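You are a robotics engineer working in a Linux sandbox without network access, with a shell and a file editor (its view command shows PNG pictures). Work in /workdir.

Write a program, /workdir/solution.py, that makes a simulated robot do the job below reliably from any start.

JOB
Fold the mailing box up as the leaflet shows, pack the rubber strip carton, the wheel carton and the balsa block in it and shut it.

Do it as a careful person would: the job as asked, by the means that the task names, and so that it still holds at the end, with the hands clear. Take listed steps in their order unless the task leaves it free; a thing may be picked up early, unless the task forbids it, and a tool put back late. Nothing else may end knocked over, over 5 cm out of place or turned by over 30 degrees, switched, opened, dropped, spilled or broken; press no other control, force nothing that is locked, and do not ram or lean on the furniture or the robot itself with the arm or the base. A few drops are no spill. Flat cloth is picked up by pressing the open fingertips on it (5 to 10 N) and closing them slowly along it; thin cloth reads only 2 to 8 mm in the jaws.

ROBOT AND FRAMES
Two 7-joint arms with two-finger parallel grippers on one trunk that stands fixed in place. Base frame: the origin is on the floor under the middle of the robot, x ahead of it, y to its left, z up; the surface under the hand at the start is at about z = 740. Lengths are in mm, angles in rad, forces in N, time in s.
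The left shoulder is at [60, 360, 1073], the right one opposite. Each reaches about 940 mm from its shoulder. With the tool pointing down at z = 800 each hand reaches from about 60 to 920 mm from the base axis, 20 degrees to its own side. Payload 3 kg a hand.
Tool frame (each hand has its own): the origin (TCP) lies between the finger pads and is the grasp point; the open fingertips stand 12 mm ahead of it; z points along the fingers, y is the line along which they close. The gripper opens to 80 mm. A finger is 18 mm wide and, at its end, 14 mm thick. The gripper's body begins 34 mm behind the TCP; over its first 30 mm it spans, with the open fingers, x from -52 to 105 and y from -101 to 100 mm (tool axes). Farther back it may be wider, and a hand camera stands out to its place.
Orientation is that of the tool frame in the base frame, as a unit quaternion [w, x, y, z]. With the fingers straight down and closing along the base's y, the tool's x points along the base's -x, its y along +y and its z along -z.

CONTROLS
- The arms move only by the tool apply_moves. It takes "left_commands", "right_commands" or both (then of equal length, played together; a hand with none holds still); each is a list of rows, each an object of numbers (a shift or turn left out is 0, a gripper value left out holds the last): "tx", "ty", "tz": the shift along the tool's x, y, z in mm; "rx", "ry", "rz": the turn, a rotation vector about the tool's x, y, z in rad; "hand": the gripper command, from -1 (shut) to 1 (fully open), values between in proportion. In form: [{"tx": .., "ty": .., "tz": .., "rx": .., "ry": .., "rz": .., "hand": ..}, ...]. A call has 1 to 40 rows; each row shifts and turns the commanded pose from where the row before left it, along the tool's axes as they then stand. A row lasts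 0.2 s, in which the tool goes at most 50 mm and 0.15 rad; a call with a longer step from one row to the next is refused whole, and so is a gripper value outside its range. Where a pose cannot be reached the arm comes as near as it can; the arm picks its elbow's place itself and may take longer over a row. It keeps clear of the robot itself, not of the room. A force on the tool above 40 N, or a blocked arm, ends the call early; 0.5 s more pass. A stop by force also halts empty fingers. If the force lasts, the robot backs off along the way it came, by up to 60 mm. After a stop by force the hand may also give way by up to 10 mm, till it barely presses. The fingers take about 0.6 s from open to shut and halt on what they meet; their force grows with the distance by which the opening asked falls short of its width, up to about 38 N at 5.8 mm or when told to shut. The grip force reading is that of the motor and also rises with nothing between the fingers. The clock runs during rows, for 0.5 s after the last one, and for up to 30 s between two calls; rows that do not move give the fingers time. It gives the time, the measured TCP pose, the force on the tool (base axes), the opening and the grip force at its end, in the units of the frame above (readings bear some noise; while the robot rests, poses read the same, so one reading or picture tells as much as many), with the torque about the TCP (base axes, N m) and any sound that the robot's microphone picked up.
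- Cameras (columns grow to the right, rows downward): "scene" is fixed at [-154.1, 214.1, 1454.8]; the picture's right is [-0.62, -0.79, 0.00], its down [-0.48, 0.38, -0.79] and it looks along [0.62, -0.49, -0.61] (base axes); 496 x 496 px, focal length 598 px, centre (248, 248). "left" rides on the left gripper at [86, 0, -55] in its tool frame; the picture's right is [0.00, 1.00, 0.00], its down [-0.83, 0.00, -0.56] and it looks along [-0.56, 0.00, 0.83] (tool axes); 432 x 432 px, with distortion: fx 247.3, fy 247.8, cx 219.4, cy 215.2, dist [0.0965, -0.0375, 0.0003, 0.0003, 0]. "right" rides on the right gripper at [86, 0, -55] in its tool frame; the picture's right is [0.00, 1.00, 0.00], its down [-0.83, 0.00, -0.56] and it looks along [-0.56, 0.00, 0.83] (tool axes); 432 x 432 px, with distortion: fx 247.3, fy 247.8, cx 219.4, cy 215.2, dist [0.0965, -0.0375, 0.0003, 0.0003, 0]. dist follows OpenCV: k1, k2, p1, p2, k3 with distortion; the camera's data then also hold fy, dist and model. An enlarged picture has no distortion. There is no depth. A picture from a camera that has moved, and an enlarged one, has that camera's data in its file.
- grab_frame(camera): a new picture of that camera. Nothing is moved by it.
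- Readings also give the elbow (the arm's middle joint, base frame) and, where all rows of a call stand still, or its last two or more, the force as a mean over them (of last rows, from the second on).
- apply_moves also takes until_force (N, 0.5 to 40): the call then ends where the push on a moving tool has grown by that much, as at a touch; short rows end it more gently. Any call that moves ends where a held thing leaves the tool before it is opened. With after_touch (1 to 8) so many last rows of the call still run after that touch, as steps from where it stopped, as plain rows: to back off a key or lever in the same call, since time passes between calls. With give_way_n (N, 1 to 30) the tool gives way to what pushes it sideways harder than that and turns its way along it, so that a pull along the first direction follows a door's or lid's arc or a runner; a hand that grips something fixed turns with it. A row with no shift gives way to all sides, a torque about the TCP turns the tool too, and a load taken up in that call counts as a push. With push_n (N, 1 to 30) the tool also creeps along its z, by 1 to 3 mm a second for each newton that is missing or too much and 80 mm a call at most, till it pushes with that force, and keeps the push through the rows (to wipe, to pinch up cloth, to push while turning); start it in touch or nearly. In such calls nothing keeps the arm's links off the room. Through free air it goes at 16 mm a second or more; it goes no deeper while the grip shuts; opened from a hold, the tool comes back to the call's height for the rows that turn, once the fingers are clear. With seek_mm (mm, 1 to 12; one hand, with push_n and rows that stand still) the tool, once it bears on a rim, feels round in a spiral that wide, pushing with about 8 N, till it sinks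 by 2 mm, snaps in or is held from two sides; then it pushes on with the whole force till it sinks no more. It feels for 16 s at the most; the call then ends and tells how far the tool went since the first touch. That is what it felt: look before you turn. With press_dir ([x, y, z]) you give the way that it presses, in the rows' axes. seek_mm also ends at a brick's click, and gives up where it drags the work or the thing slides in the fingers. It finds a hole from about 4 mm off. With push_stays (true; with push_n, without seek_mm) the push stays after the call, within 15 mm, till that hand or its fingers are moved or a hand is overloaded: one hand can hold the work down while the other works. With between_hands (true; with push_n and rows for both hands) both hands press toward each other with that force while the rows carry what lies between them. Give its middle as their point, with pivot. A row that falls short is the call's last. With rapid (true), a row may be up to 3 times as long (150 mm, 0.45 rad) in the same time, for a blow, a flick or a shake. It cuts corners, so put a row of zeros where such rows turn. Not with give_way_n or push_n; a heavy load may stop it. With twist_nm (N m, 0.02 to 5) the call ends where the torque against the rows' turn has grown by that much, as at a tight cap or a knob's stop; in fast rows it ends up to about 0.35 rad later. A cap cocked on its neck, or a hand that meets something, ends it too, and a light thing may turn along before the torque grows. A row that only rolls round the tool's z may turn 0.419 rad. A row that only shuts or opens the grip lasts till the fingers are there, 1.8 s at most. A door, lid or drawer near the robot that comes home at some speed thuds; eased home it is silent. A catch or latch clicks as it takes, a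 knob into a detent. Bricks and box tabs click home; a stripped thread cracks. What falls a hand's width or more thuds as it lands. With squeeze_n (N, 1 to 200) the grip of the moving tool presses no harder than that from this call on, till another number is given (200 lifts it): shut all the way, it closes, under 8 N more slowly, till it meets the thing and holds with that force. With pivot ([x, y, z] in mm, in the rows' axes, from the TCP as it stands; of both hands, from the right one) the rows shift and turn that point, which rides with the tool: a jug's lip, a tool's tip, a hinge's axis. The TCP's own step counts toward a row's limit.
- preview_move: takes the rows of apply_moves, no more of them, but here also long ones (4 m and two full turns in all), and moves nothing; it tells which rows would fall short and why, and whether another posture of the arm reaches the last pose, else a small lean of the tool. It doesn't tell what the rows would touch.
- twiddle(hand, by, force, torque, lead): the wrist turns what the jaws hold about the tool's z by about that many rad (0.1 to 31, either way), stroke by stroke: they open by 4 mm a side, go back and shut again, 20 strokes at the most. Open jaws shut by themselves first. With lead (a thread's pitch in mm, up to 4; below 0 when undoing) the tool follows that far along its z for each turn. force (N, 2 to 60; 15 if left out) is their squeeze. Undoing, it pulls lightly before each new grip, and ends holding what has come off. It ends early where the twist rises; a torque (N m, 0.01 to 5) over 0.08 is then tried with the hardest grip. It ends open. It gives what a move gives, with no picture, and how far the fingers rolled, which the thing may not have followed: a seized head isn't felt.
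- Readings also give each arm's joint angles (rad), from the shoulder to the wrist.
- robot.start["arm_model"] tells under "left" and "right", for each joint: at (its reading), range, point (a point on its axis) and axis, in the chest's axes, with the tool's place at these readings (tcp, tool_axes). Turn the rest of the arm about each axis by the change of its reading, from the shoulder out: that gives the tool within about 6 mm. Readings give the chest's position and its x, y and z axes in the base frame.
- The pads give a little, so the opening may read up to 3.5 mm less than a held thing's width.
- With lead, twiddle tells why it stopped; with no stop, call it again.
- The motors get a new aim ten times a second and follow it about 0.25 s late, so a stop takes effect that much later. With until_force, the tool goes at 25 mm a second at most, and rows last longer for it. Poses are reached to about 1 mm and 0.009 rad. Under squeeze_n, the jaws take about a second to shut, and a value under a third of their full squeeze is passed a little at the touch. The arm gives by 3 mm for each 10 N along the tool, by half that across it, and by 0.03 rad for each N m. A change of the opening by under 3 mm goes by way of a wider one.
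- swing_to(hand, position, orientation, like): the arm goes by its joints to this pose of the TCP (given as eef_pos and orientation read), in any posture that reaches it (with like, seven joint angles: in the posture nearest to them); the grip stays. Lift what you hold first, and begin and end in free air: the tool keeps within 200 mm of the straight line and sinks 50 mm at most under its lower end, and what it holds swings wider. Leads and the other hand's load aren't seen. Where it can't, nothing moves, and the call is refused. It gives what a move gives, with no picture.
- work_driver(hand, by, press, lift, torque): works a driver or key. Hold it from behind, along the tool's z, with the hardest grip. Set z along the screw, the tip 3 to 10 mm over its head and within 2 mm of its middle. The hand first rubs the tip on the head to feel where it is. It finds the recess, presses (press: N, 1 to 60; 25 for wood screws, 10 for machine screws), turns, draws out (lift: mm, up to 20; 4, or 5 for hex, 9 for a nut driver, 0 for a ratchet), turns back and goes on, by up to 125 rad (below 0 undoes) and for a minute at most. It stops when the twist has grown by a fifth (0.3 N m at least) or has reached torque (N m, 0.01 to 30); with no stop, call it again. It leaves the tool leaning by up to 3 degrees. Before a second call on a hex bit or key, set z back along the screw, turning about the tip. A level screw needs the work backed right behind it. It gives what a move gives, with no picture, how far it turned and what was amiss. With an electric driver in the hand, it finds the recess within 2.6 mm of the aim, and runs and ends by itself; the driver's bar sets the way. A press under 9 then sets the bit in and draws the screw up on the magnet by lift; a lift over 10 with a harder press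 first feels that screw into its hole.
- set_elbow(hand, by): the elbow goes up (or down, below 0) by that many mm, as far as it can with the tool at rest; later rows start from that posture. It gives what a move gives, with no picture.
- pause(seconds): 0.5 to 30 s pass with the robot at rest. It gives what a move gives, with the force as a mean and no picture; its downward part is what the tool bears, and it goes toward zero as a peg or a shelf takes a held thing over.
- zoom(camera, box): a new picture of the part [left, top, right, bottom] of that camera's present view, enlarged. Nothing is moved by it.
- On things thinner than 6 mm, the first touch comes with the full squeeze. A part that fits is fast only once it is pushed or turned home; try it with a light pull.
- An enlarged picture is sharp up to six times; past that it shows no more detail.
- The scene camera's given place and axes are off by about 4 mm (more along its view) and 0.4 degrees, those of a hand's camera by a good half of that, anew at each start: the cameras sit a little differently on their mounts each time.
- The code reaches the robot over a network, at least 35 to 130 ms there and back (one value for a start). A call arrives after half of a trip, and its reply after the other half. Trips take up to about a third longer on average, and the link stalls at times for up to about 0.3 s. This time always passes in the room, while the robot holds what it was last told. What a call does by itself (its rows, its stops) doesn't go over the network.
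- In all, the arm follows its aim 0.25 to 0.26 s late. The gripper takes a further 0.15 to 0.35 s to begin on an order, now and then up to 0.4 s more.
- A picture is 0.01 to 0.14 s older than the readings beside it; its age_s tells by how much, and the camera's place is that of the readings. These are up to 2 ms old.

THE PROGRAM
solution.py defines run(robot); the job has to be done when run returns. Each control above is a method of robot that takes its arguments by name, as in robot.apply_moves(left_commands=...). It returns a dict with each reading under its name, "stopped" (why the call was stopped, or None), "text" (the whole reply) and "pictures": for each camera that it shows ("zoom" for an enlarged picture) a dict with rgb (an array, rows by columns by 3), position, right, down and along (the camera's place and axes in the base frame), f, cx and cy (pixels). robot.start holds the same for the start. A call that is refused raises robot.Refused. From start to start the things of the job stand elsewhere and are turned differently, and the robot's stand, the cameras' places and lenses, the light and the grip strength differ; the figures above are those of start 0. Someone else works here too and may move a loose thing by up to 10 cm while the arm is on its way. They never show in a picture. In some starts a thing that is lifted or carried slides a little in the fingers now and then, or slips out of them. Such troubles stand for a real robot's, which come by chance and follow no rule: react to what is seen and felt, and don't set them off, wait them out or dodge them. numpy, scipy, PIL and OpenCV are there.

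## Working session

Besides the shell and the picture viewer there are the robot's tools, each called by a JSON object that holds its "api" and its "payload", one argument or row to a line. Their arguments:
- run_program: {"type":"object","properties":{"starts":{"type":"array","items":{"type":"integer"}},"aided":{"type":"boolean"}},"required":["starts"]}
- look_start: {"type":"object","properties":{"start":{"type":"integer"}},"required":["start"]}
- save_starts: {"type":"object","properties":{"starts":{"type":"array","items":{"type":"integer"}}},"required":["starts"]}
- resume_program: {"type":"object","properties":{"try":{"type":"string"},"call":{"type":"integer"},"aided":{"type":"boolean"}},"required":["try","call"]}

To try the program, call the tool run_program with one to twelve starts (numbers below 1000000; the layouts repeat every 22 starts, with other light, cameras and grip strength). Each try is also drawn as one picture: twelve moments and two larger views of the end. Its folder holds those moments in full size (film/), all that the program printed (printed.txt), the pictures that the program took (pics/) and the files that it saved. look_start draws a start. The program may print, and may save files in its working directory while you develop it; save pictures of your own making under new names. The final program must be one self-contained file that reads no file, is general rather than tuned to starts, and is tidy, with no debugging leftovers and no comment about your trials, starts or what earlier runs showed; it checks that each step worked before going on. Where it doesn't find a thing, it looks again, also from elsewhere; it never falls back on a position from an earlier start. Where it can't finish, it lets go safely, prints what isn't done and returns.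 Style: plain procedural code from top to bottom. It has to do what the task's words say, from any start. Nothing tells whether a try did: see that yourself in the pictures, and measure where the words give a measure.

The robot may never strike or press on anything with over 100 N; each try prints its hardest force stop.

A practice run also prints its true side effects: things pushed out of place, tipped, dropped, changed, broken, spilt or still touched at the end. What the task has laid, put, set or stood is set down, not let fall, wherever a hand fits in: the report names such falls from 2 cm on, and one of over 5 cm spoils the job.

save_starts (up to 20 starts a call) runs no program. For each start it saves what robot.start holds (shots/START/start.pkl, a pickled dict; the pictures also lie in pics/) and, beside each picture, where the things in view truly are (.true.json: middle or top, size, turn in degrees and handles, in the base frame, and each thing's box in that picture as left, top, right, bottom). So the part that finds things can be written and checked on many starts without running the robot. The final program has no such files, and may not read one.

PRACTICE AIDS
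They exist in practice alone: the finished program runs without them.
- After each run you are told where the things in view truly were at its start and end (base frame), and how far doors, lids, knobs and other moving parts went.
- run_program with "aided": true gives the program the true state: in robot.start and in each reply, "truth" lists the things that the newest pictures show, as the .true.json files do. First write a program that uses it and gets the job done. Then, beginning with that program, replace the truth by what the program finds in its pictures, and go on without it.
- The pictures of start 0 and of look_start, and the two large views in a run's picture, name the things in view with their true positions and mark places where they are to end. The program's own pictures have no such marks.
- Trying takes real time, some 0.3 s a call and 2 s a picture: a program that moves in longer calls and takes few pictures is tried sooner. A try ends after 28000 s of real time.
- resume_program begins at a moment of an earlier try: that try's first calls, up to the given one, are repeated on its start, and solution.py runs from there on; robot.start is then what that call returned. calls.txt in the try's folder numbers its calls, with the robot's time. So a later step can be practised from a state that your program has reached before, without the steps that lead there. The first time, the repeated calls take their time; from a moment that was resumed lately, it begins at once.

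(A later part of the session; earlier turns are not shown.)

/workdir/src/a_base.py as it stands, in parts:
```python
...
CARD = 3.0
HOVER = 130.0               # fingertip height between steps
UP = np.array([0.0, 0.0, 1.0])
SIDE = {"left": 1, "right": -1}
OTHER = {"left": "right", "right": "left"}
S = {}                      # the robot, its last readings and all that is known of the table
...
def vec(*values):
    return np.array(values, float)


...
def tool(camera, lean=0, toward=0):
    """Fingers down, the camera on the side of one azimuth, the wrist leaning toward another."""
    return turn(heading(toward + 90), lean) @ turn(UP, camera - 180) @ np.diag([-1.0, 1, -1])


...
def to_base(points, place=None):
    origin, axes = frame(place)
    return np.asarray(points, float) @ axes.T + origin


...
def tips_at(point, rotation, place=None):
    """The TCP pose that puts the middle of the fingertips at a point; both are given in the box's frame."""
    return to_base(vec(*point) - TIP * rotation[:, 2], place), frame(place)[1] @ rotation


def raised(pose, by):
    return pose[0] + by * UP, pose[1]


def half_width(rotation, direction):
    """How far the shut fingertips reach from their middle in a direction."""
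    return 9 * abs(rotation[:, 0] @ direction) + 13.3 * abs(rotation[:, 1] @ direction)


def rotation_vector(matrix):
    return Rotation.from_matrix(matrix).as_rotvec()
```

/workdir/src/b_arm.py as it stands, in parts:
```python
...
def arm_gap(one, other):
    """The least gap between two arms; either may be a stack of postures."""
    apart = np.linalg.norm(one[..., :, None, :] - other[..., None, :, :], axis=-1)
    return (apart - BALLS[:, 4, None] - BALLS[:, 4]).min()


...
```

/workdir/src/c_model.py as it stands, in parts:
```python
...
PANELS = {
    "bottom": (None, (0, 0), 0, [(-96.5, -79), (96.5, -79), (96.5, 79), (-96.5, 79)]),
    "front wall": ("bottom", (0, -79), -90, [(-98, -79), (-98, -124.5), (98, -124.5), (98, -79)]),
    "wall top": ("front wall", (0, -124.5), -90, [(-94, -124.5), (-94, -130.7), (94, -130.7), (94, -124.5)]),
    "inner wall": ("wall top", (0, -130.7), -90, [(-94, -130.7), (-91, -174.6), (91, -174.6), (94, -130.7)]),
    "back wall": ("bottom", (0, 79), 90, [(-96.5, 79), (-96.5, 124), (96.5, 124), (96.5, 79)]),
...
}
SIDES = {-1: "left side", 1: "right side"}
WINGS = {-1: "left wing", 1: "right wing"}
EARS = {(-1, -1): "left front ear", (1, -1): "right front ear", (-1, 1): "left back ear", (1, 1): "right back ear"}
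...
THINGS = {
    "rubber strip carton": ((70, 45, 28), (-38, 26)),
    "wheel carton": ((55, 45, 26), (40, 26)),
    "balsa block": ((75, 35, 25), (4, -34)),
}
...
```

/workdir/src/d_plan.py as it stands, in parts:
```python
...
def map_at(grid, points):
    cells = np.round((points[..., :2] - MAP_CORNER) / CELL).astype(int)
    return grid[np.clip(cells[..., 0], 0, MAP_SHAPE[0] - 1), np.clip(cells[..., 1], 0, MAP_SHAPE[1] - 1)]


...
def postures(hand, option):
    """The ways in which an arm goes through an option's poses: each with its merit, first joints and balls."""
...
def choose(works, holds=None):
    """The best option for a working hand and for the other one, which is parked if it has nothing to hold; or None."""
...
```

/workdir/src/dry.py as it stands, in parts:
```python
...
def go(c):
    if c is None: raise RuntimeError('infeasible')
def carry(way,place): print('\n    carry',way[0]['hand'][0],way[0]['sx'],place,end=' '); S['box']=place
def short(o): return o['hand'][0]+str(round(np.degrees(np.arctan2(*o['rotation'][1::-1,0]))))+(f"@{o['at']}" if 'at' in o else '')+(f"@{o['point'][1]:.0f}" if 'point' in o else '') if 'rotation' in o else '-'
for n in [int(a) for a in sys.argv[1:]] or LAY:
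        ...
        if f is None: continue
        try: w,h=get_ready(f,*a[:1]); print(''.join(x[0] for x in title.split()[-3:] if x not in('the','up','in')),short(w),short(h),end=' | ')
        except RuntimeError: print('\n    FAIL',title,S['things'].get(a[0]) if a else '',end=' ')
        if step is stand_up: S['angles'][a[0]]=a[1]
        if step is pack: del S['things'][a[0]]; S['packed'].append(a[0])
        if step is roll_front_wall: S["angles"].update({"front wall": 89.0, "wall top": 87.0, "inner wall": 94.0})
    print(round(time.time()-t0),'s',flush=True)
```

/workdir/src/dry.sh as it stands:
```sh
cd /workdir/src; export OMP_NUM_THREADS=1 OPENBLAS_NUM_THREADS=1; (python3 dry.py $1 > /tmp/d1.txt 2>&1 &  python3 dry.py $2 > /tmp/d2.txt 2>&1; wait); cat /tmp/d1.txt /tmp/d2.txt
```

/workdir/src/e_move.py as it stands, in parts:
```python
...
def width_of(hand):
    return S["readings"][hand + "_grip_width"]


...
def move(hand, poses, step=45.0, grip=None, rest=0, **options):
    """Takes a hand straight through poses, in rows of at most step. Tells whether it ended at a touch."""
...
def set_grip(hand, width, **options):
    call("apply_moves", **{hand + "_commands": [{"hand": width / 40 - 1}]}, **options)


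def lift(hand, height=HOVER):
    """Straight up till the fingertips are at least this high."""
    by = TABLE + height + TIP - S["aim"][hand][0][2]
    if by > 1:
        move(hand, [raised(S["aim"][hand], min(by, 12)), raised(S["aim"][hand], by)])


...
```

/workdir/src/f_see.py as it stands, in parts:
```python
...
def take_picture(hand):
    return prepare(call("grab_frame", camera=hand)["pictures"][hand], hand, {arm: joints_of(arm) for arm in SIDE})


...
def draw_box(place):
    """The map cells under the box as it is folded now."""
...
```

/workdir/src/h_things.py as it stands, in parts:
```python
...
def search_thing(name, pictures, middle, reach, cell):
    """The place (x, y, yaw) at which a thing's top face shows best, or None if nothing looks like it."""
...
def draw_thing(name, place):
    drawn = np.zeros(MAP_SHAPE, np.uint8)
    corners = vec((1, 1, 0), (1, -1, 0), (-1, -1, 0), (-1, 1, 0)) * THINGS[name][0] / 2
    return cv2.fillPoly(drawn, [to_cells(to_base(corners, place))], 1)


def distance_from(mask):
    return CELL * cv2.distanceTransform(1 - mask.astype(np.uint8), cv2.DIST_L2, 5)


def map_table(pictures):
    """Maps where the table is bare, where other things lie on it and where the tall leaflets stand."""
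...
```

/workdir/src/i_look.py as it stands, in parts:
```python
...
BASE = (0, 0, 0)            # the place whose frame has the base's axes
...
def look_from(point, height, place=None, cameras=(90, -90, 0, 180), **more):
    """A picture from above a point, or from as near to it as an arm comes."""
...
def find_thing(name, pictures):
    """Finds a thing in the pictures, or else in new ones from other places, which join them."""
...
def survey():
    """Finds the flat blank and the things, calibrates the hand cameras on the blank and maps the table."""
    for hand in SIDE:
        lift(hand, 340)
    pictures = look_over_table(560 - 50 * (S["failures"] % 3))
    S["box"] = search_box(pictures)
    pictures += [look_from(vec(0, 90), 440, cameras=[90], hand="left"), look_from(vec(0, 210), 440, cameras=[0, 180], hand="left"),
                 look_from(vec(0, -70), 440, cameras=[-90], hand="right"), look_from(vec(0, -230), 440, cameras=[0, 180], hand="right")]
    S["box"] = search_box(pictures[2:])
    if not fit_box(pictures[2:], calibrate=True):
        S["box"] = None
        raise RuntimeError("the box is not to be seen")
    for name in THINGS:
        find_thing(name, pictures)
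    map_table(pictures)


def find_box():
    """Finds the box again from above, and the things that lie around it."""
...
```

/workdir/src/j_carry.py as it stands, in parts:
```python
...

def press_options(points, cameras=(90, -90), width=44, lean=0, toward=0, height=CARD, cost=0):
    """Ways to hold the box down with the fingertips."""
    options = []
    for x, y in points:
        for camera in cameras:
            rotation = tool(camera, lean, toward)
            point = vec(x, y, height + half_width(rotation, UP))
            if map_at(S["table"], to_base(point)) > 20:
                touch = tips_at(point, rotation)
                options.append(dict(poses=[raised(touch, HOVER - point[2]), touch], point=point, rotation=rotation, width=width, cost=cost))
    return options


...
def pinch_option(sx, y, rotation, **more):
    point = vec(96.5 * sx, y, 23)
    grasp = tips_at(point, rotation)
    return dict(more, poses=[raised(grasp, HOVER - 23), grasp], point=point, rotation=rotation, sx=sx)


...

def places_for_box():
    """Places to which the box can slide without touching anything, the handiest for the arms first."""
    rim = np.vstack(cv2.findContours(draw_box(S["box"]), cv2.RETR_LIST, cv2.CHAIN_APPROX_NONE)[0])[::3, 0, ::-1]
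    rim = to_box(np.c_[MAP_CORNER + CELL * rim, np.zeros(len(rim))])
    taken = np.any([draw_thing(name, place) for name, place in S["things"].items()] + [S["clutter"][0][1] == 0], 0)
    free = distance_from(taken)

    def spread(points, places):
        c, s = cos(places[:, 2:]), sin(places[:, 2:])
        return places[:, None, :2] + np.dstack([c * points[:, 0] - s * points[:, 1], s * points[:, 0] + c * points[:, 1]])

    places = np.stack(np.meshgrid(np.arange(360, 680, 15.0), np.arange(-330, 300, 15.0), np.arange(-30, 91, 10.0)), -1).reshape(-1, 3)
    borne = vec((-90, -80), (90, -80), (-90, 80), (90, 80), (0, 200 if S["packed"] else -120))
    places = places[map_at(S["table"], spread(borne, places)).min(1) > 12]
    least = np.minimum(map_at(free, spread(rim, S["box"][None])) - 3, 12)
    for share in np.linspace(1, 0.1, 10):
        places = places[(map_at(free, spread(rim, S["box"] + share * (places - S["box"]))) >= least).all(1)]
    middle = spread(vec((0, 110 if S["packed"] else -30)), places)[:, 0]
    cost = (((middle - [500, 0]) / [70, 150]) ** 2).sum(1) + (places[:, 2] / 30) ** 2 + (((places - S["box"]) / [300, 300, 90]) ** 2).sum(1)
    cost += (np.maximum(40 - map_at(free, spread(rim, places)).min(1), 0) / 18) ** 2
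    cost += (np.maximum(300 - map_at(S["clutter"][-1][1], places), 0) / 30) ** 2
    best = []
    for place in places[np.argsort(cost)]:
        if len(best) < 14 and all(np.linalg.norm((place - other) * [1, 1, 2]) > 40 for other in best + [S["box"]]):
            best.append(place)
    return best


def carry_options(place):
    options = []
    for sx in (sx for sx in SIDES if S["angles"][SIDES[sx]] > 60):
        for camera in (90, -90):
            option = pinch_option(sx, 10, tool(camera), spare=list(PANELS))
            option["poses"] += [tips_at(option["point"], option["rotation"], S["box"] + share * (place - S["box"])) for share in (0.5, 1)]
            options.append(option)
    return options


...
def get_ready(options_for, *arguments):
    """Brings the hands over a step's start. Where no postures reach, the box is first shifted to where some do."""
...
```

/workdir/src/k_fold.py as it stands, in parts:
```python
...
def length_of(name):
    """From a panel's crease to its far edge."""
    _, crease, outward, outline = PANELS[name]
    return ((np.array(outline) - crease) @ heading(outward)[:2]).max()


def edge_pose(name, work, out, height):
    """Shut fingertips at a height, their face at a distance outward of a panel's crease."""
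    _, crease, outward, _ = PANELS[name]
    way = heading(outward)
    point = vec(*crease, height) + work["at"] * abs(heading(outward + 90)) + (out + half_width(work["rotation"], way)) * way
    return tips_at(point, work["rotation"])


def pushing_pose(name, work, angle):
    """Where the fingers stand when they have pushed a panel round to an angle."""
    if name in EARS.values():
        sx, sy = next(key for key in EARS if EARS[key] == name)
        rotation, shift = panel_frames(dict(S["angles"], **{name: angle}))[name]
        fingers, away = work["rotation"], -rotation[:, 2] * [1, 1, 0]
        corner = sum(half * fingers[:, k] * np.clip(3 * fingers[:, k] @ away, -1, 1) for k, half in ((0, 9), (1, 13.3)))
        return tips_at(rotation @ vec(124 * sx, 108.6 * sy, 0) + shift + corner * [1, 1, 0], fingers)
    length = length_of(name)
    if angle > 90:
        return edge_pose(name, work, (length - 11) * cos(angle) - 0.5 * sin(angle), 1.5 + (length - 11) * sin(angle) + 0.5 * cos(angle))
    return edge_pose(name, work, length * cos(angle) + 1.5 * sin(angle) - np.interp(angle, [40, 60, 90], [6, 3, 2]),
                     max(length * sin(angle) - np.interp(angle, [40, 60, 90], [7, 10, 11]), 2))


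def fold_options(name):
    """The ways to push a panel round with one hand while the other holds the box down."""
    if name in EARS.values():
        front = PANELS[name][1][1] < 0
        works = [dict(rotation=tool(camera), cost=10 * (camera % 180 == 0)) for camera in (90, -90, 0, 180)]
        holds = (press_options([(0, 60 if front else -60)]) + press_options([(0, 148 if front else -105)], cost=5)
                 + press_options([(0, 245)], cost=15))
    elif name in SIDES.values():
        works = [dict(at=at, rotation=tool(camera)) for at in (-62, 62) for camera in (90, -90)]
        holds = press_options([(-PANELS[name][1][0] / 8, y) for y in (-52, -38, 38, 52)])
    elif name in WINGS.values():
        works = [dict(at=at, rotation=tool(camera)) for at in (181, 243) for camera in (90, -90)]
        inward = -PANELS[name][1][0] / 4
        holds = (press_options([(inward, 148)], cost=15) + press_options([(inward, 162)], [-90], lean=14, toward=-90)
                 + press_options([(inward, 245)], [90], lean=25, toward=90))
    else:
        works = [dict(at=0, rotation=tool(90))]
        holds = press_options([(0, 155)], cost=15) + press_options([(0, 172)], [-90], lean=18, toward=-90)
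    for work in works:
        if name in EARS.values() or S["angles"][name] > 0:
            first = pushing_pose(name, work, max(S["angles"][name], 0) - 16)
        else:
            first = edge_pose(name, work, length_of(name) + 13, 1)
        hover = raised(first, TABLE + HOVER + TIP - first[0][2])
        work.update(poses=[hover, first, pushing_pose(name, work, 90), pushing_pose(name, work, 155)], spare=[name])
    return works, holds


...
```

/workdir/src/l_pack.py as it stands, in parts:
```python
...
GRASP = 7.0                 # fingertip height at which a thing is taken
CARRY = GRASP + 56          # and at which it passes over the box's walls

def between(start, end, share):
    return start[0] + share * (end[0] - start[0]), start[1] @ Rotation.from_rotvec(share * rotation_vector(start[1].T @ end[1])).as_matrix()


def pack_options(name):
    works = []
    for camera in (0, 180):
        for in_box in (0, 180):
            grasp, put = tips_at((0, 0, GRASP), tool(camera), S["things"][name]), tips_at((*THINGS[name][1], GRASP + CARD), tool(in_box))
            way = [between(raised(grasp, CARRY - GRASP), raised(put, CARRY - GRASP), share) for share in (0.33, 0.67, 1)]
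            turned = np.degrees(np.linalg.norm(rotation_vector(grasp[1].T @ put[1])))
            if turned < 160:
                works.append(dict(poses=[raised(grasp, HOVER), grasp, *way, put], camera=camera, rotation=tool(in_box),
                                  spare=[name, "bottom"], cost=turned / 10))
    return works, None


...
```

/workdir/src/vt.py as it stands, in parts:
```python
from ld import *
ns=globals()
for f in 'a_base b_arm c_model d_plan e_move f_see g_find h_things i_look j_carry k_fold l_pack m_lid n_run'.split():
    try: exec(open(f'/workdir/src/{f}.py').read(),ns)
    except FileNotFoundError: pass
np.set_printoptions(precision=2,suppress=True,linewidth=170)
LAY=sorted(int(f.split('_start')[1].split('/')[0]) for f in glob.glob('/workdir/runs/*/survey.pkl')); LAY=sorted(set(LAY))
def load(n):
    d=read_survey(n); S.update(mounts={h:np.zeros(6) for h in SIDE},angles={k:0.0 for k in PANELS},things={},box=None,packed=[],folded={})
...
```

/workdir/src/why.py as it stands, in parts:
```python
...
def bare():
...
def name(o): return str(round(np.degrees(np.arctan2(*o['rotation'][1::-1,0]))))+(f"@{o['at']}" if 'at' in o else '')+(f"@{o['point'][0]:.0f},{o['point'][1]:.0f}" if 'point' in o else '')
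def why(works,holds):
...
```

```bash
cd /workdir/src; cat > /tmp/v.py <<'E'
exec(open('/workdir/src/why.py').read())
import collections
what=sys.argv[1]
places=[(430,-280,0),(520,-250,5),(480,-100,0),(480,60,0),(570,20,25),(450,-100,-20)]
res=collections.defaultdict(list)
for place in places:
    bare(); S['packed']=[1]; S['box']=vec(*place)
    for k in [*SIDES.values(),*EARS.values(),'front wall','wall top','inner wall']: S['angles'][k]=90.
    if what=='flap':
        nm='flap'; S['angles'].update(dict.fromkeys(WINGS.values(),90.))
        works=[dict(at=at,rotation=tool(c)) for at in (-58,58) for c in (90,0,180)]
        holds=press_options([(x,y) for x in (-58,58) for y in (160,180,205)],(-90,0,180),20)
    else:
        nm='right wing'; S['angles'].update({'left wing':90.})
        works=[dict(at=at,rotation=tool(c)) for at in (181,243) for c in (90,-90,0)]
        holds=press_options([(x,y) for x in (-58,-25) for y in (150,170,210,255)],(-90,90,180),20)
    for w in works:
        first=edge_pose(nm,w,length_of(nm)+13,1); w.update(poses=[raised(first,HOVER),first,pushing_pose(nm,w,90),pushing_pose(nm,w,160)],spare=[nm])
    for h in SIDE:
        W=[(o,postures(h,o)) for o in works]; H=[(o,postures(OTHER[h],o)) for o in holds]
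        for o,p in W:
            for o2,q in H:
                res[h[0],name(o),name(o2)].append(round(max([arm_gap(a[2][:,None],b[2]) for a in p for b in q],default=-99)))
for k,v in sorted(res.items(),key=lambda kv:-sum(min(max(x,0),20) for x in kv[1]))[:16]: print(k,v)
E
export OMP_NUM_THREADS=1; python3 /tmp/v.py flap > /tmp/d1.txt & python3 /tmp/v.py wing > /tmp/d2.txt; wait; cat /tmp/d1.txt; echo; cat /tmp/d2.txt
```

```text
('l', '180@-58', '0@58,160') [36, 36, 36, 36, 21, 36]
('l', '90@-58', '-90@58,160') [23, 23, 23, 23, 17, 23]
('l', '180@-58', '0@58,180') [34, 34, 34, 34, 2, 34]
('l', '90@58', '-90@-58,160') [23, 23, 23, 18, 23, 2]
('l', '180@-58', '0@58,205') [30, 17, 30, 15, -24, 30]
('l', '0@58', '180@-58,160') [32, 24, 3, -28, 33, -43]
('l', '90@-58', '-90@58,180') [7, 7, 7, 7, -3, 7]
('l', '0@58', '180@-58,180') [13, 5, -17, -48, 14, -62]
('l', '90@58', '-90@-58,180') [7, 7, 7, -2, 7, -17]
('l', '90@-58', '-90@-58,160') [-17, -17, -17, -17, -17, -17]
('l', '90@-58', '0@-58,160') [-55, -55, -55, -55, -55, -55]
('l', '90@-58', '180@-58,160') [-55, -55, -55, -55, -55, -55]
('l', '90@-58', '-90@-58,180') [-31, -31, -31, -31, -31, -31]
('l', '90@-58', '0@-58,180') [-62, -62, -62, -62, -62, -62]
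('l', '90@-58', '180@-58,180') [-62, -62, -62, -62, -62, -62]
('l', '90@-58', '-90@-58,205') [-49, -50, -50, -50, -50, -50]

('l', '90@243', '-90@-58,150') [36, 36, 36, 18, 36, 1]
('l', '90@243', '-90@-58,170') [22, 22, 22, 0, 22, -18]
('l', '90@243', '-90@-25,150') [16, 16, 16, 16, 16, -1]
('r', '-90@181', '90@-58,255') [23, 23, 23, -99, -99, 23]
('l', '0@243', '180@-58,150') [29, 20, 0, -29, 32, -45]
('l', '0@243', '180@-25,150') [19, 11, -6, -31, 21, -45]
('l', '90@243', '90@-58,150') [12, 12, 5, -21, 12, -32]
('l', '-90@243', '-90@-58,170') [12, 12, -99, -99, 12, -53]
('r', '90@181', '90@-58,255') [12, -99, 12, -99, -99, 12]
('l', '90@243', '90@-58,170') [13, 8, -10, -32, 13, -36]
('l', '-90@243', '-90@-58,150') [11, 11, -99, -99, 11, -37]
('l', '-90@243', '90@-58,150') [11, 11, -99, -99, 11, -37]
('l', '-90@243', '90@-58,170') [12, 8, -99, -99, 12, -53]
('l', '90@243', '180@-58,150') [9, 9, 1, -28, 9, -44]
('l', '0@243', '180@-58,170') [11, 3, -17, -46, 14, -52]
('l', '-90@243', '180@-58,150') [9, 9, -99, -99, 9, -47]
```

```bash
cd /workdir/src; cat > /tmp/v.py <<'E'
exec(open('/workdir/src/why.py').read())
import collections
what=sys.argv[1]
def nm2(o): return name(o)+o.get('tag','')
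if what=='side':
    places=[(430,-280,0),(520,-250,5),(480,150,0),(560,190,15),(600,80,25),(500,190,-15)]
    res=collections.defaultdict(list)
    for place in places:
        bare(); S['box']=vec(*place); nm='right side'; S['angles']['left side']=88.
        works=[dict(at=at,rotation=tool(c)) for at in (-62,62) for c in (90,-90,180)]
        holds=press_options([(x,y) for x in (-60,-12) for y in (-55,55)],(-90,90),20)+[pinch_option(-1,y,tool(c),spare=['left side']) for y in (-45,45) for c in (90,-90)]
        for w in works:
            first=edge_pose(nm,w,length_of(nm)+13,1); w.update(poses=[raised(first,HOVER),first,pushing_pose(nm,w,90),pushing_pose(nm,w,152)],spare=[nm])
        for h in SIDE:
            W=[(o,postures(h,o)) for o in works]; H=[(o,postures(OTHER[h],o)) for o in holds]
            for o,p in W:
                for o2,q in H: res[h[0],name(o),name(o2)].append(round(max([arm_gap(a[2][:,None],b[2]) for a in p for b in q],default=-99)))
    for k,v in sorted(res.items(),key=lambda kv:-sum(min(max(x,0),20) for x in kv[1]))[:16]: print(k,v)
else:
    places=[(390,-300,0),(430,-250,-10),(400,150,0),(570,190,15),(600,80,25),(615,150,84)]
    for nm in EARS.values():
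        res=collections.defaultdict(list)
        for place in places:
            bare(); S['box']=vec(*place); S['angles'].update(dict.fromkeys(SIDES.values(),88.))
            works=[dict(rotation=tool(c,l,c+t),tag=f'L{l}/{t}') for c in (90,-90,180,0) for l,t in ((0,0),(20,180),(12,90),(12,-90))]
            for w in works:
                first=pushing_pose(nm,w,-16); w.update(poses=[raised(first,100),first,pushing_pose(nm,w,90),pushing_pose(nm,w,160)],spare=[nm])
            row={nm2(o):max([-99]+[w[0] for w in postures('right' if place[1]<170 else h,o) for h in 'x']) if 0 else max([-99]+[w[0] for h in SIDE for w in postures(h,o)]) for o in works}
            for k,v in row.items(): res[k].append(round(v))
        print(nm)
        for k,v in sorted(res.items(),key=lambda kv:-sum(min(max(x,0),40) for x in kv[1]))[:7]: print('  ',k,v)
        print('   upright',[v for k,v in res.items() if 'L0' in k])
E
export OMP_NUM_THREADS=1; python3 /tmp/v.py side > /tmp/d1.txt & python3 /tmp/v.py ear > /tmp/d2.txt; wait; cat /tmp/d1.txt; echo; cat /tmp/d2.txt
```

```text
('l', '90@62', '-90@-60,-55') [54, -99, 54, 54, 54, 21]
('l', '90@62', '-90@-12,-55') [36, -99, 36, 36, 36, 19]
('l', '90@62', '-90@-96,-45') [-99, -99, 58, 58, 58, 28]
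('l', '180@62', '-90@-96,-45') [-99, -99, 45, 45, 45, 26]
('r', '-90@-62', '90@-60,55') [40, 25, 54, -99, -99, 54]
('r', '-90@-62', '90@-12,55') [36, 23, 36, -99, -99, 36]
('r', '-90@-62', '90@-96,45') [45, 31, 58, -99, -99, 58]
('r', '180@-62', '90@-96,45') [43, 29, 45, -99, -99, 45]
('l', '180@62', '-90@-60,-55') [15, -99, 15, 15, 15, 15]
('r', '180@-62', '90@-60,55') [15, 15, 16, -99, -99, 15]
('l', '90@62', '90@-96,-45') [-99, -99, 29, 37, -99, 1]
('l', '180@62', '90@-96,-45') [-99, -99, 27, 35, -99, -2]
('r', '90@-62', '90@-60,55') [-99, -19, 20, -99, -99, 20]
('r', '90@-62', '90@-96,45') [-99, -6, 51, -99, -99, 51]
('l', '90@62', '90@-60,-55') [-99, -99, 18, 21, -99, -16]
('r', '-90@-62', '-90@-96,45') [12, 3, 51, -99, -99, -99]

left front ear
   -90L20/180 [58, 57, 58, 58, 58, 58]
   180L12/-90 [53, 58, 57, 58, 58, 58]
   0L12/90 [53, 58, 58, 58, 58, 58]
   -180L20/180 [24, 42, 58, 58, 58, 55]
   90L0/0 [-99, 58, 58, 58, 58, 58]
   90L12/90 [-99, 58, 58, 58, 58, 58]
   90L12/-90 [-99, 51, 58, 58, 58, 58]
   upright [[-99, 58, 58, 58, 58, 58], [-99, 57, 58, 58, 58, 58], [-99, 58, 57, 58, 58, 48], [-99, 58, 58, 58, 58, 58]]
right front ear
   -90L12/-90 [58, 58, 58, 52, 57, 58]
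   0L0/0 [58, 58, 58, 58, 56, 58]
   0L20/180 [58, 58, 58, 58, 58, 58]
   0L12/90 [58, 58, 58, 58, 58, 58]
   -90L0/0 [58, 58, 58, 38, 45, 58]
   180L0/0 [58, 58, 58, 58, 56, 37]
   180L12/90 [58, 58, 58, 58, 36, 48]
   upright [[-99, -99, 58, 58, 53, 58], [58, 58, 58, 38, 45, 58], [58, 58, 58, 58, 56, 37], [58, 58, 58, 58, 56, 58]]
left back ear
   90L0/0 [58, 58, 58, 58, 58, 58]
   90L20/180 [58, 58, 58, 58, 58, 58]
   90L12/90 [58, 58, 58, 54, 58, 58]
   90L12/-90 [58, 58, 58, 58, 58, 58]
   -90L0/0 [58, 58, 58, 58, 58, 58]
   -90L20/180 [58, 58, 58, 45, 58, 58]
   -90L12/90 [58, 57, 58, 48, 58, 58]
   upright [[58, 58, 58, 58, 58, 58], [58, 58, 58, 58, 58, 58], [57, 58, 58, 58, 58, 58], [58, 58, 58, 58, 58, 58]]
right back ear
   90L0/0 [58, 58, 58, 58, 58, 58]
   90L20/180 [57, 44, 58, 58, 58, 58]
   90L12/90 [58, 58, 58, 58, 58, 58]
   90L12/-90 [57, 49, 58, 58, 58, 58]
   -90L20/180 [58, 58, 57, 57, 48, 58]
   -180L20/180 [58, 58, 58, 58, 58, 57]
   180L12/-90 [58, 58, 58, 58, 58, 48]
   upright [[58, 58, 58, 58, 58, 58], [58, 58, 52, -99, 54, 58], [58, 58, 58, 58, 58, 37], [58, 58, 58, 58, 58, 58]]
```

```bash
cd /workdir/src; python3 - <<'E'
s=open('k_fold.py').read()
old=s[s.index("    if name in EARS.values():\n        front ="):s.index("    for work in works:\n        if name in EARS")]
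new='''    (x, y), outward = PANELS[name][1:3]
    if name in EARS.values():
        works = [dict(rotation=tool(camera, lean, camera + 180), cost=1.5 * lean) for camera in (90, -90, 0, 180) for lean in (0, 20)]
        holds = (press_options([(0, -0.8 * y)]) + press_options([(0, 148 if y < 0 else -105)], cost=5)
                 + press_options([(0, 245)], cost=20))
    elif name in SIDES.values():
        works = [dict(at=at, rotation=tool(camera), cost=15 * (camera % 180 == 0)) for at in (-62, 62) for camera in (90, -90, outward + 180)]
        holds = press_options([(-x / 8, -52), (-x / 8, 52)], width=44) + press_options([(-0.6 * x, -58), (-0.6 * x, 58)], cost=25)
    elif name in WINGS.values():
        works = [dict(at=181, rotation=tool(-90)), dict(at=243, rotation=tool(90))]
        holds = (press_options([(-x / 4, 245)], [90], lean=25, toward=90) + press_options([(-0.63 * x, 255)], [90], cost=10)
                 + press_options([(-0.63 * x, 168)], [-90], cost=10) + press_options([(-0.63 * x, 152)], [-90], cost=30))
    else:
        works = [dict(at=at, rotation=tool(camera)) for at in (-58, 58) for camera in (90, 90 - 90 * np.sign(at))]
        holds = sum((press_options([(at, 185)], [90 - 90 * np.sign(at)]) + press_options([(at, 163)], [-90], cost=25) for at in (-58, 58)), [])
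'''
open('k_fold.py','w').write(s.replace(old,new))
s=open('j_carry.py').read()
s=s.replace("cameras=(90, -90), width=44,","cameras=(90, -90), width=20,")
s=s.replace('''    taken = np.any([draw_thing(name, place) for name, place in S["things"].items()] + [S["clutter"][0][1] == 0], 0)
    free = distance_from(taken)
''','''    free = distance_from(taken_cells(S["things"]))
''')
s=s.replace('''def places_for_box():''','''def taken_cells(names):
    """The map cells under the named things and under all that is no part of the job."""
    return np.any([draw_thing(name, S["things"][name]) for name in names] + [S["clutter"][0][1] == 0], 0)


def best_places(places, costs, now):
    """The cheapest places that differ well from each other and from the present one."""
    best = [now]
    for place in places[np.argsort(costs)]:
        if len(best) < 16 and all(np.linalg.norm((place - other) * [1, 1, 2]) > 40 for other in best):
            best.append(place)
    return best[1:]


def places_for_box():''')
old=s[s.index("    best = []\n    for place in places[np.argsort(cost)]"):s.index("\n\ndef carry_options")]
s=s.replace(old,'''    return best_places(places, cost, S["box"])
''')
open('j_carry.py','w').write(s)

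s=open('l_pack.py').read()
s=s[:s.index("def pack_options")]+'''def transfer_option(name, rotation, place, final, height, **more):
    """A way to take a thing with the tool turned so in the thing's frame, and to set it down at a place and level."""
    point = vec(0, 0, GRASP + half_width(rotation, UP))
    grasp, put = tips_at(point, rotation, S["things"][name]), tips_at(point + final * UP, rotation, place)
    way = [between(raised(grasp, height), raised(put, height - final), share) for share in (0, 0.33, 0.67, 1)]
    turned = np.degrees(np.linalg.norm(rotation_vector(grasp[1].T @ put[1])))
    poses = [raised(grasp, HOVER), grasp, *way, put]
    return [dict(more, poses=poses, point=point, rotation=rotation, place=place, height=height, cost=more.get("cost", 0) + turned / 10)] * int(turned < 160)


def pack_options(name):
    x, y, _ = to_base((*THINGS[name][1], 0))
    return sum((transfer_option(name, tool(camera), vec(x, y, S["box"][2] + yaw), CARD, CARRY, spare=[name, "bottom"])
                for camera in (0, 180) for yaw in (0, 180)), []), None


def fetch_options(name, place):
    """Ways to move a thing on the table; the hand may lean to reach far, and may span a short thing's length."""
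    cameras = (0, 180, 90, -90) if THINGS[name][0][0] < 72 else (0, 180, 25, -25, 155, -155)
    return sum((transfer_option(name, tool(camera, lean, camera + 180), place, 0, 34, spare=[name], cost=lean + 20 * (camera % 180 != 0))
                for camera in cameras for lean in (0, 18, 30)), []), None


def places_for_thing(name):
    """Free places near a thing, the handiest first."""
    now = S["things"][name]
    places = now + np.stack(np.meshgrid(np.arange(-240, 241, 15), np.arange(-240, 241, 15), [-45, 0, 45]), -1).reshape(-1, 3)
    free = distance_from(taken_cells(set(S["things"]) - {name}) | draw_box(S["box"]))
    places = places[(map_at(free, places) > 55) & (map_at(S["table"], places) > 48)]
    reach = np.min([np.hypot(places[:, 0] - 60, places[:, 1] - 360 * side) for side in SIDE.values()], 0)
    cost = np.linalg.norm((places - now) * [1, 1, 0.5], axis=1) + 3 * np.maximum(reach - 720, 0)
    return best_places(places, cost + 2 * np.maximum(80 - map_at(free, places), 0) + 2 * np.maximum(150 - map_at(S["clutter"][-1][1], places), 0), now)


def transfer(name, work):
    """Takes the thing under the hovering hand and sets it down at the option's place."""
    hand, before, put = work["hand"], S["things"][name], work["poses"][-1]
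    place = search_thing(name, [take_picture(hand)], before, 160, 2)
    if place is None:
        find_thing(name, [look_from(before[:2], 440, BASE)])
        raise RuntimeError(f"the {name} is not where it was")
    place[2] = before[2] + (place[2] - before[2] + 90) % 180 - 90
    S["things"][name] = place
    if np.linalg.norm(place - before) > 20:
        raise RuntimeError(f"the {name} has moved")
    width = THINGS[name][0][int(abs(work["rotation"][1, 1]) > 0.5)]
    grasp = tips_at(work["point"], work["rotation"], place)
    move(hand, [raised(grasp, 28)], grip=min(width + 20 + 40 * abs(work["rotation"][0, 1]), 80))
    if move(hand, [grasp], step=5, until_force=5):
        raise RuntimeError(f"the fingers met something beside the {name}")
    set_grip(hand, 0)
    if abs(width_of(hand) - width + 1.5) > 4:
        raise RuntimeError(f"the {name} is not between the fingers")
    move(hand, [raised(grasp, work["height"]), work["poses"][-2]], step=30)
    move(hand, [raised(put, 14)], step=15)
    if width_of(hand) < width - 6:
        raise RuntimeError(f"the {name} has slipped out")
    move(hand, [raised(put, -5)], step=3, until_force=3)
    set_grip(hand, min(width + 6, 80))
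    lift(hand)
    S["things"][name] = work["place"]


def pack(name):
    """Packs a thing. One that an upright hand cannot take where it lies is first moved to a handier place."""
    here = S["things"][name]
    for place in places_for_thing(name) if choose(*pack_options(name)) is None else []:
        way = choose(*fetch_options(name, place))
        S["things"][name] = place
        suits = way and choose(*pack_options(name))
        S["things"][name] = here
        if suits:
            go(way)
            transfer(name, way[0])
            break
    transfer(name, get_ready(pack_options, name)[0])
    del S["things"][name]
    S["packed"].append(name)
'''
s=s.replace("CARRY = GRASP + 56          # and at which it passes over the box's walls","CARRY = 56.0                # how far it is lifted to pass over the box's walls")
open('l_pack.py','w').write(s)

s=open('i_look.py').read()
s=s.replace('''    for name in THINGS:
        find_thing(name, pictures)
    map_table(pictures)''','''    for name in THINGS:
        find_thing(name, pictures)
    pictures.append(look_from(np.mean(list(S["things"].values()), 0)[:2], 500, BASE))
    for name in THINGS:
        find_thing(name, pictures)
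    map_table(pictures)''')
open('i_look.py','w').write(s)
s=open('dry.py').read()
s=s.replace("        try: w,h=get_ready","        if step is pack:\n            try: pack(*a); print(a[0][:2],end=' | ')\n            except RuntimeError: print('\\n    FAIL',title,S['things'].pop(a[0]),end=' '); S['packed'].append(a[0])\n            continue\n        try: w,h=get_ready")
s=s.replace("def short","def transfer(name,w):\n    if w['height']<50: print('\\n    fetch',S['things'][name],w['place'],short(w),w['cost'].round(),end=' ')\n    S['things'][name]=w['place']\ndef short")
open('dry.py','w').write(s)
E
sh dry.sh "0 4 6 10 1 7 17" "2 3 5 8 9 11"
```

```text
== 0 [ 507. -232.   -5.] ls l90@62 r-90@-52 | 
    carry l -1 [ 435. -240.  -20.] rs r-90@-62 l90@52 | lfe r-180 l90@148 | rfe r-90 l90@60 | lbe l90 r-90@-60 | rbe l90 r-90@-60 | fw r0@25 l90@50 | ru | wh | ba | lw l90@243 r-90@168 | 
    carry l -1 [ 375. -300.  -10.] rw r-90@181 l90@245 | cf l180@-58 r0@185 | 12 s

== 4 [ 387. -299.    9.] ls l0@62 r-90@-58 | rs l90@62 r-90@-52 | lfe r-180 l90@148 | rfe r-90 l90@60 | lbe l90 r-90@-60 | rbe l90 r-90@-60 | fw r180@25 l90@50 | ru | wh | ba | lw l90@243 r-90@168 | rw r-90@181 l90@255 | cf l180@-58 r0@185 | 9 s

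== 6 [ 459. -314.    6.] ls l90@62 r-90@-52 | rs r180@-62 l90@58 | lfe r0 l90@148 | rfe r180 l90@148 | lbe l90 r-90@-60 | rbe l90 r-90@-60 | fw r0@-5 l90@50 | ru | 
    fetch [ 324. -628. -174.] [ 354. -598. -174.] r0@0 18.0 wh | ba | lw l90@243 r-90@168 | rw l90@243 r-90@168 | cf l180@-58 r0@185 | 9 s

== 10 [ 545. -247.    6.] ls l90@62 r-90@-52 | 
    carry l -1 [ 435. -255.   20.] rs l90@62 r-90@-52 | lfe r-90 l90@60 | rfe r-90 l90@148 | lbe l90 r-90@-60 | rbe l90 r-90@-60 | fw r0@-5 l90@50 | ru | wh | ba | lw l90@243 r-90@168 | rw r-90@181 l90@245 | cf l180@-58 r0@185 | 9 s

== 1 [621.  83.  15.] ls r-90@-62 l90@52 | rs l180@62 r-90@-58 | lfe r-90 l90@60 | rfe r180 l90@148 | lbe l90 r-90@-60 | rbe l180 r-90@-105 | fw r180@5 l90@50 | 
    fetch [818. -62.  15.] [728. -92.  15.] r0@0 18.0 ru | 
    fetch [ 897. -212.  -26.] [ 732. -107.  -26.] r0@0 30.0 wh | ba | 
    carry l -1 [600.   0.  30.] lw r-90@181 l90@255 | rw l90@243 r-90@168 | cf l0@58 r180@185 | 12 s

== 7 [571.  80.  27.] ls r-90@-62 l90@52 | rs l90@62 r-90@-52 | lfe r-90 l90@60 | rfe r0 l90@148 | lbe l90 r-90@-60 | rbe l90 r-90@-60 | fw r180@5 l90@50 | ru | 
    fetch [846. -42. 134.] [666. -57. 134.] r-90@0 50.0 wh | ba | lw r-90@181 l90@245 | 
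    carry l -1 [615. -15.  30.] rw l90@243 r-90@168 | cf l0@58 r180@185 | 14 s

== 17 [615. 152.  84.] ls r90@62 l-90@-52 | rs l90@62 r-90@-52 | lfe r180 l-90@148 | rfe l0 r90@245 | lbe r-90 l90@245 | rbe l90 r90@245 | 
    carry l -1 [525. 120.   0.] fw r0@-5 l90@50 | 
    FAIL pack the rubber strip carton [898. 109. 123.] wh | 
    fetch [818. -98. -44.] [ 743. -128.  -44.] r0@0 18.0 ba | lw r-90@181 l90@245 | 
    carry l -1 [540.  60.  30.] rw l90@243 r-90@168 | cf l0@58 r180@185 | 20 s

== 2 [524. 206.  15.] ls r-90@-62 l90@52 | rs l90@62 r-90@-52 | lfe r-90 l90@60 | rfe r-90 l90@60 | lbe l90 r-90@-60 | rbe l90 r-90@-60 | fw r0@-5 l90@50 | 
    fetch [699. -30. 109.] [639. -60. 109.] r90@0 20.0 ru | wh | ba | 
    carry l -1 [495. -60.   0.] lw r-90@181 l90@245 | rw r-90@181 l90@245 | cf l180@-58 r0@185 | 12 s

== 3 [547.  98.  34.] ls l90@62 r-90@-52 | rs l90@62 r-90@-52 | lfe r-90 l90@60 | rfe r180 l90@148 | lbe l90 r-90@-105 | rbe l90 r-90@-60 | fw r0@-25 l90@50 | ru | wh | ba | lw r-90@181 l90@255 | rw l90@243 r-90@168 | cf l0@58 r180@185 | 10 s

== 5 [510. 196. -17.] ls r-90@-62 l90@52 | rs r180@-62 l90@58 | lfe r-90 l90@60 | rfe r-90 l90@60 | lbe l90 r-90@-60 | rbe l90 r-90@-105 | fw r0@5 l90@50 | ru | wh | ba | 
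    carry l -1 [465. -90.   0.] lw r-90@181 l90@245 | rw r-90@181 l90@245 | cf l180@-58 r0@185 | 11 s

== 8 [570. 191.  15.] ls r-90@-62 l90@52 | rs l90@62 r-90@-52 | lfe r-90 l90@60 | rfe r0 l90@148 | lbe l90 r-90@-60 | rbe l90 r-90@-60 | fw r180@-5 l90@50 | ru | wh | ba | 
    carry l -1 [510. -45.   0.] lw r-90@181 l90@245 | rw l90@243 r-90@168 | cf l180@-58 r0@185 | 11 s

== 9 [555. 170.  -6.] ls r-90@-62 l90@52 | 
    carry l -1 [450. 150.   0.] rs l90@62 r-90@-52 | lfe r-90 l90@60 | rfe r-90 l90@60 | lbe r-90 l90@245 | rbe l90 r-90@-60 | fw r180@25 l90@50 | ru | wh | ba | lw r-90@181 l90@245 | 
    carry l 1 [420. -30. -10.] rw r-90@181 l90@245 | cf l180@-58 r0@185 | 14 s

== 11 [481. 175.  -1.] ls r-90@-62 l90@52 | 
    carry r -1 [405. 135.  30.] rs l90@62 r-90@-52 | lfe r-90 l90@60 | rfe r-90 l90@60 | lbe l-180 r-90@-105 | rbe l90 r-90@-60 | fw r0@-25 l90@50 | ru | wh | ba | 
    carry l 1 [420. -90. -10.] lw r-90@181 l90@245 | 
    carry l -1 [ 435. -105.   10.] rw l90@243 r-90@168 | cf l0@58 r180@185 | 17 s
```

```bash
cd /workdir/src; ls -la; wc -l *.py; cat mk
```

```text
total 140
drwxr-xr-x 2 agent agent 4096 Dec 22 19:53 .
drwxr-xr-x 8 agent agent 4096 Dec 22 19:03 ..
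-rw-r--r-- 1 agent agent 2572 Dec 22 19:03 a_base.py
-rw-r--r-- 1 agent agent 5182 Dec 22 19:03 b_arm.py
-rw-r--r-- 1 agent agent 3135 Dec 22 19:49 c_model.py
-rw-r--r-- 1 agent agent 7230 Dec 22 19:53 d_plan.py
-rw-r--r-- 1 agent agent 1817 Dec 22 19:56 dry.py
-rw-r--r-- 1 agent agent  180 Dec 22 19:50 dry.sh
-rw-r--r-- 1 agent agent 5170 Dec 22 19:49 e_move.py
-rw-r--r-- 1 agent agent 4645 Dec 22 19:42 f_see.py
-rw-r--r-- 1 agent agent 1352 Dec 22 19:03 fake.py
-rw-r--r-- 1 agent agent 7928 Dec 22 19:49 g_find.py
-rw-r--r-- 1 agent agent 5111 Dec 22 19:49 h_things.py
-rw-r--r-- 1 agent agent 3598 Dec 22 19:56 i_look.py
-rw-r--r-- 1 agent agent 5125 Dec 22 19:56 j_carry.py
-rw-r--r-- 1 agent agent 9873 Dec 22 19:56 k_fold.py
-rw-r--r-- 1 agent agent 4698 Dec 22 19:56 l_pack.py
-rw-r--r-- 1 agent agent  478 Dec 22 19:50 ld.py
-rw-r--r-- 1 agent agent  103 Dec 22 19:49 m_lid.py
-rwxr-xr-x 1 agent agent   59 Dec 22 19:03 mk
-rw-r--r-- 1 agent agent 2120 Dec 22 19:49 n_run.py
-rw-r--r-- 1 agent agent 1277 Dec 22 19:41 vmap.py
-rw-r--r-- 1 agent agent  717 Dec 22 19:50 vt.py
-rw-r--r-- 1 agent agent  927 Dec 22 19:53 why.py
-rw-r--r-- 1 agent agent 1528 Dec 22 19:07 x_survey.py
   84 a_base.py
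   95 b_arm.py
   57 c_model.py
  141 d_plan.py
   27 dry.py
  119 e_move.py
   95 f_see.py
   22 fake.py
  149 g_find.py
   85 h_things.py
   83 i_look.py
  114 j_carry.py
  172 k_fold.py
   90 l_pack.py
    7 ld.py
    6 m_lid.py
   48 n_run.py
   18 vmap.py
   11 vt.py
   11 why.py
   26 x_survey.py
 1460 total
#!/bin/sh
cd /workdir/src; cat "$@" > /workdir/solution.py
```

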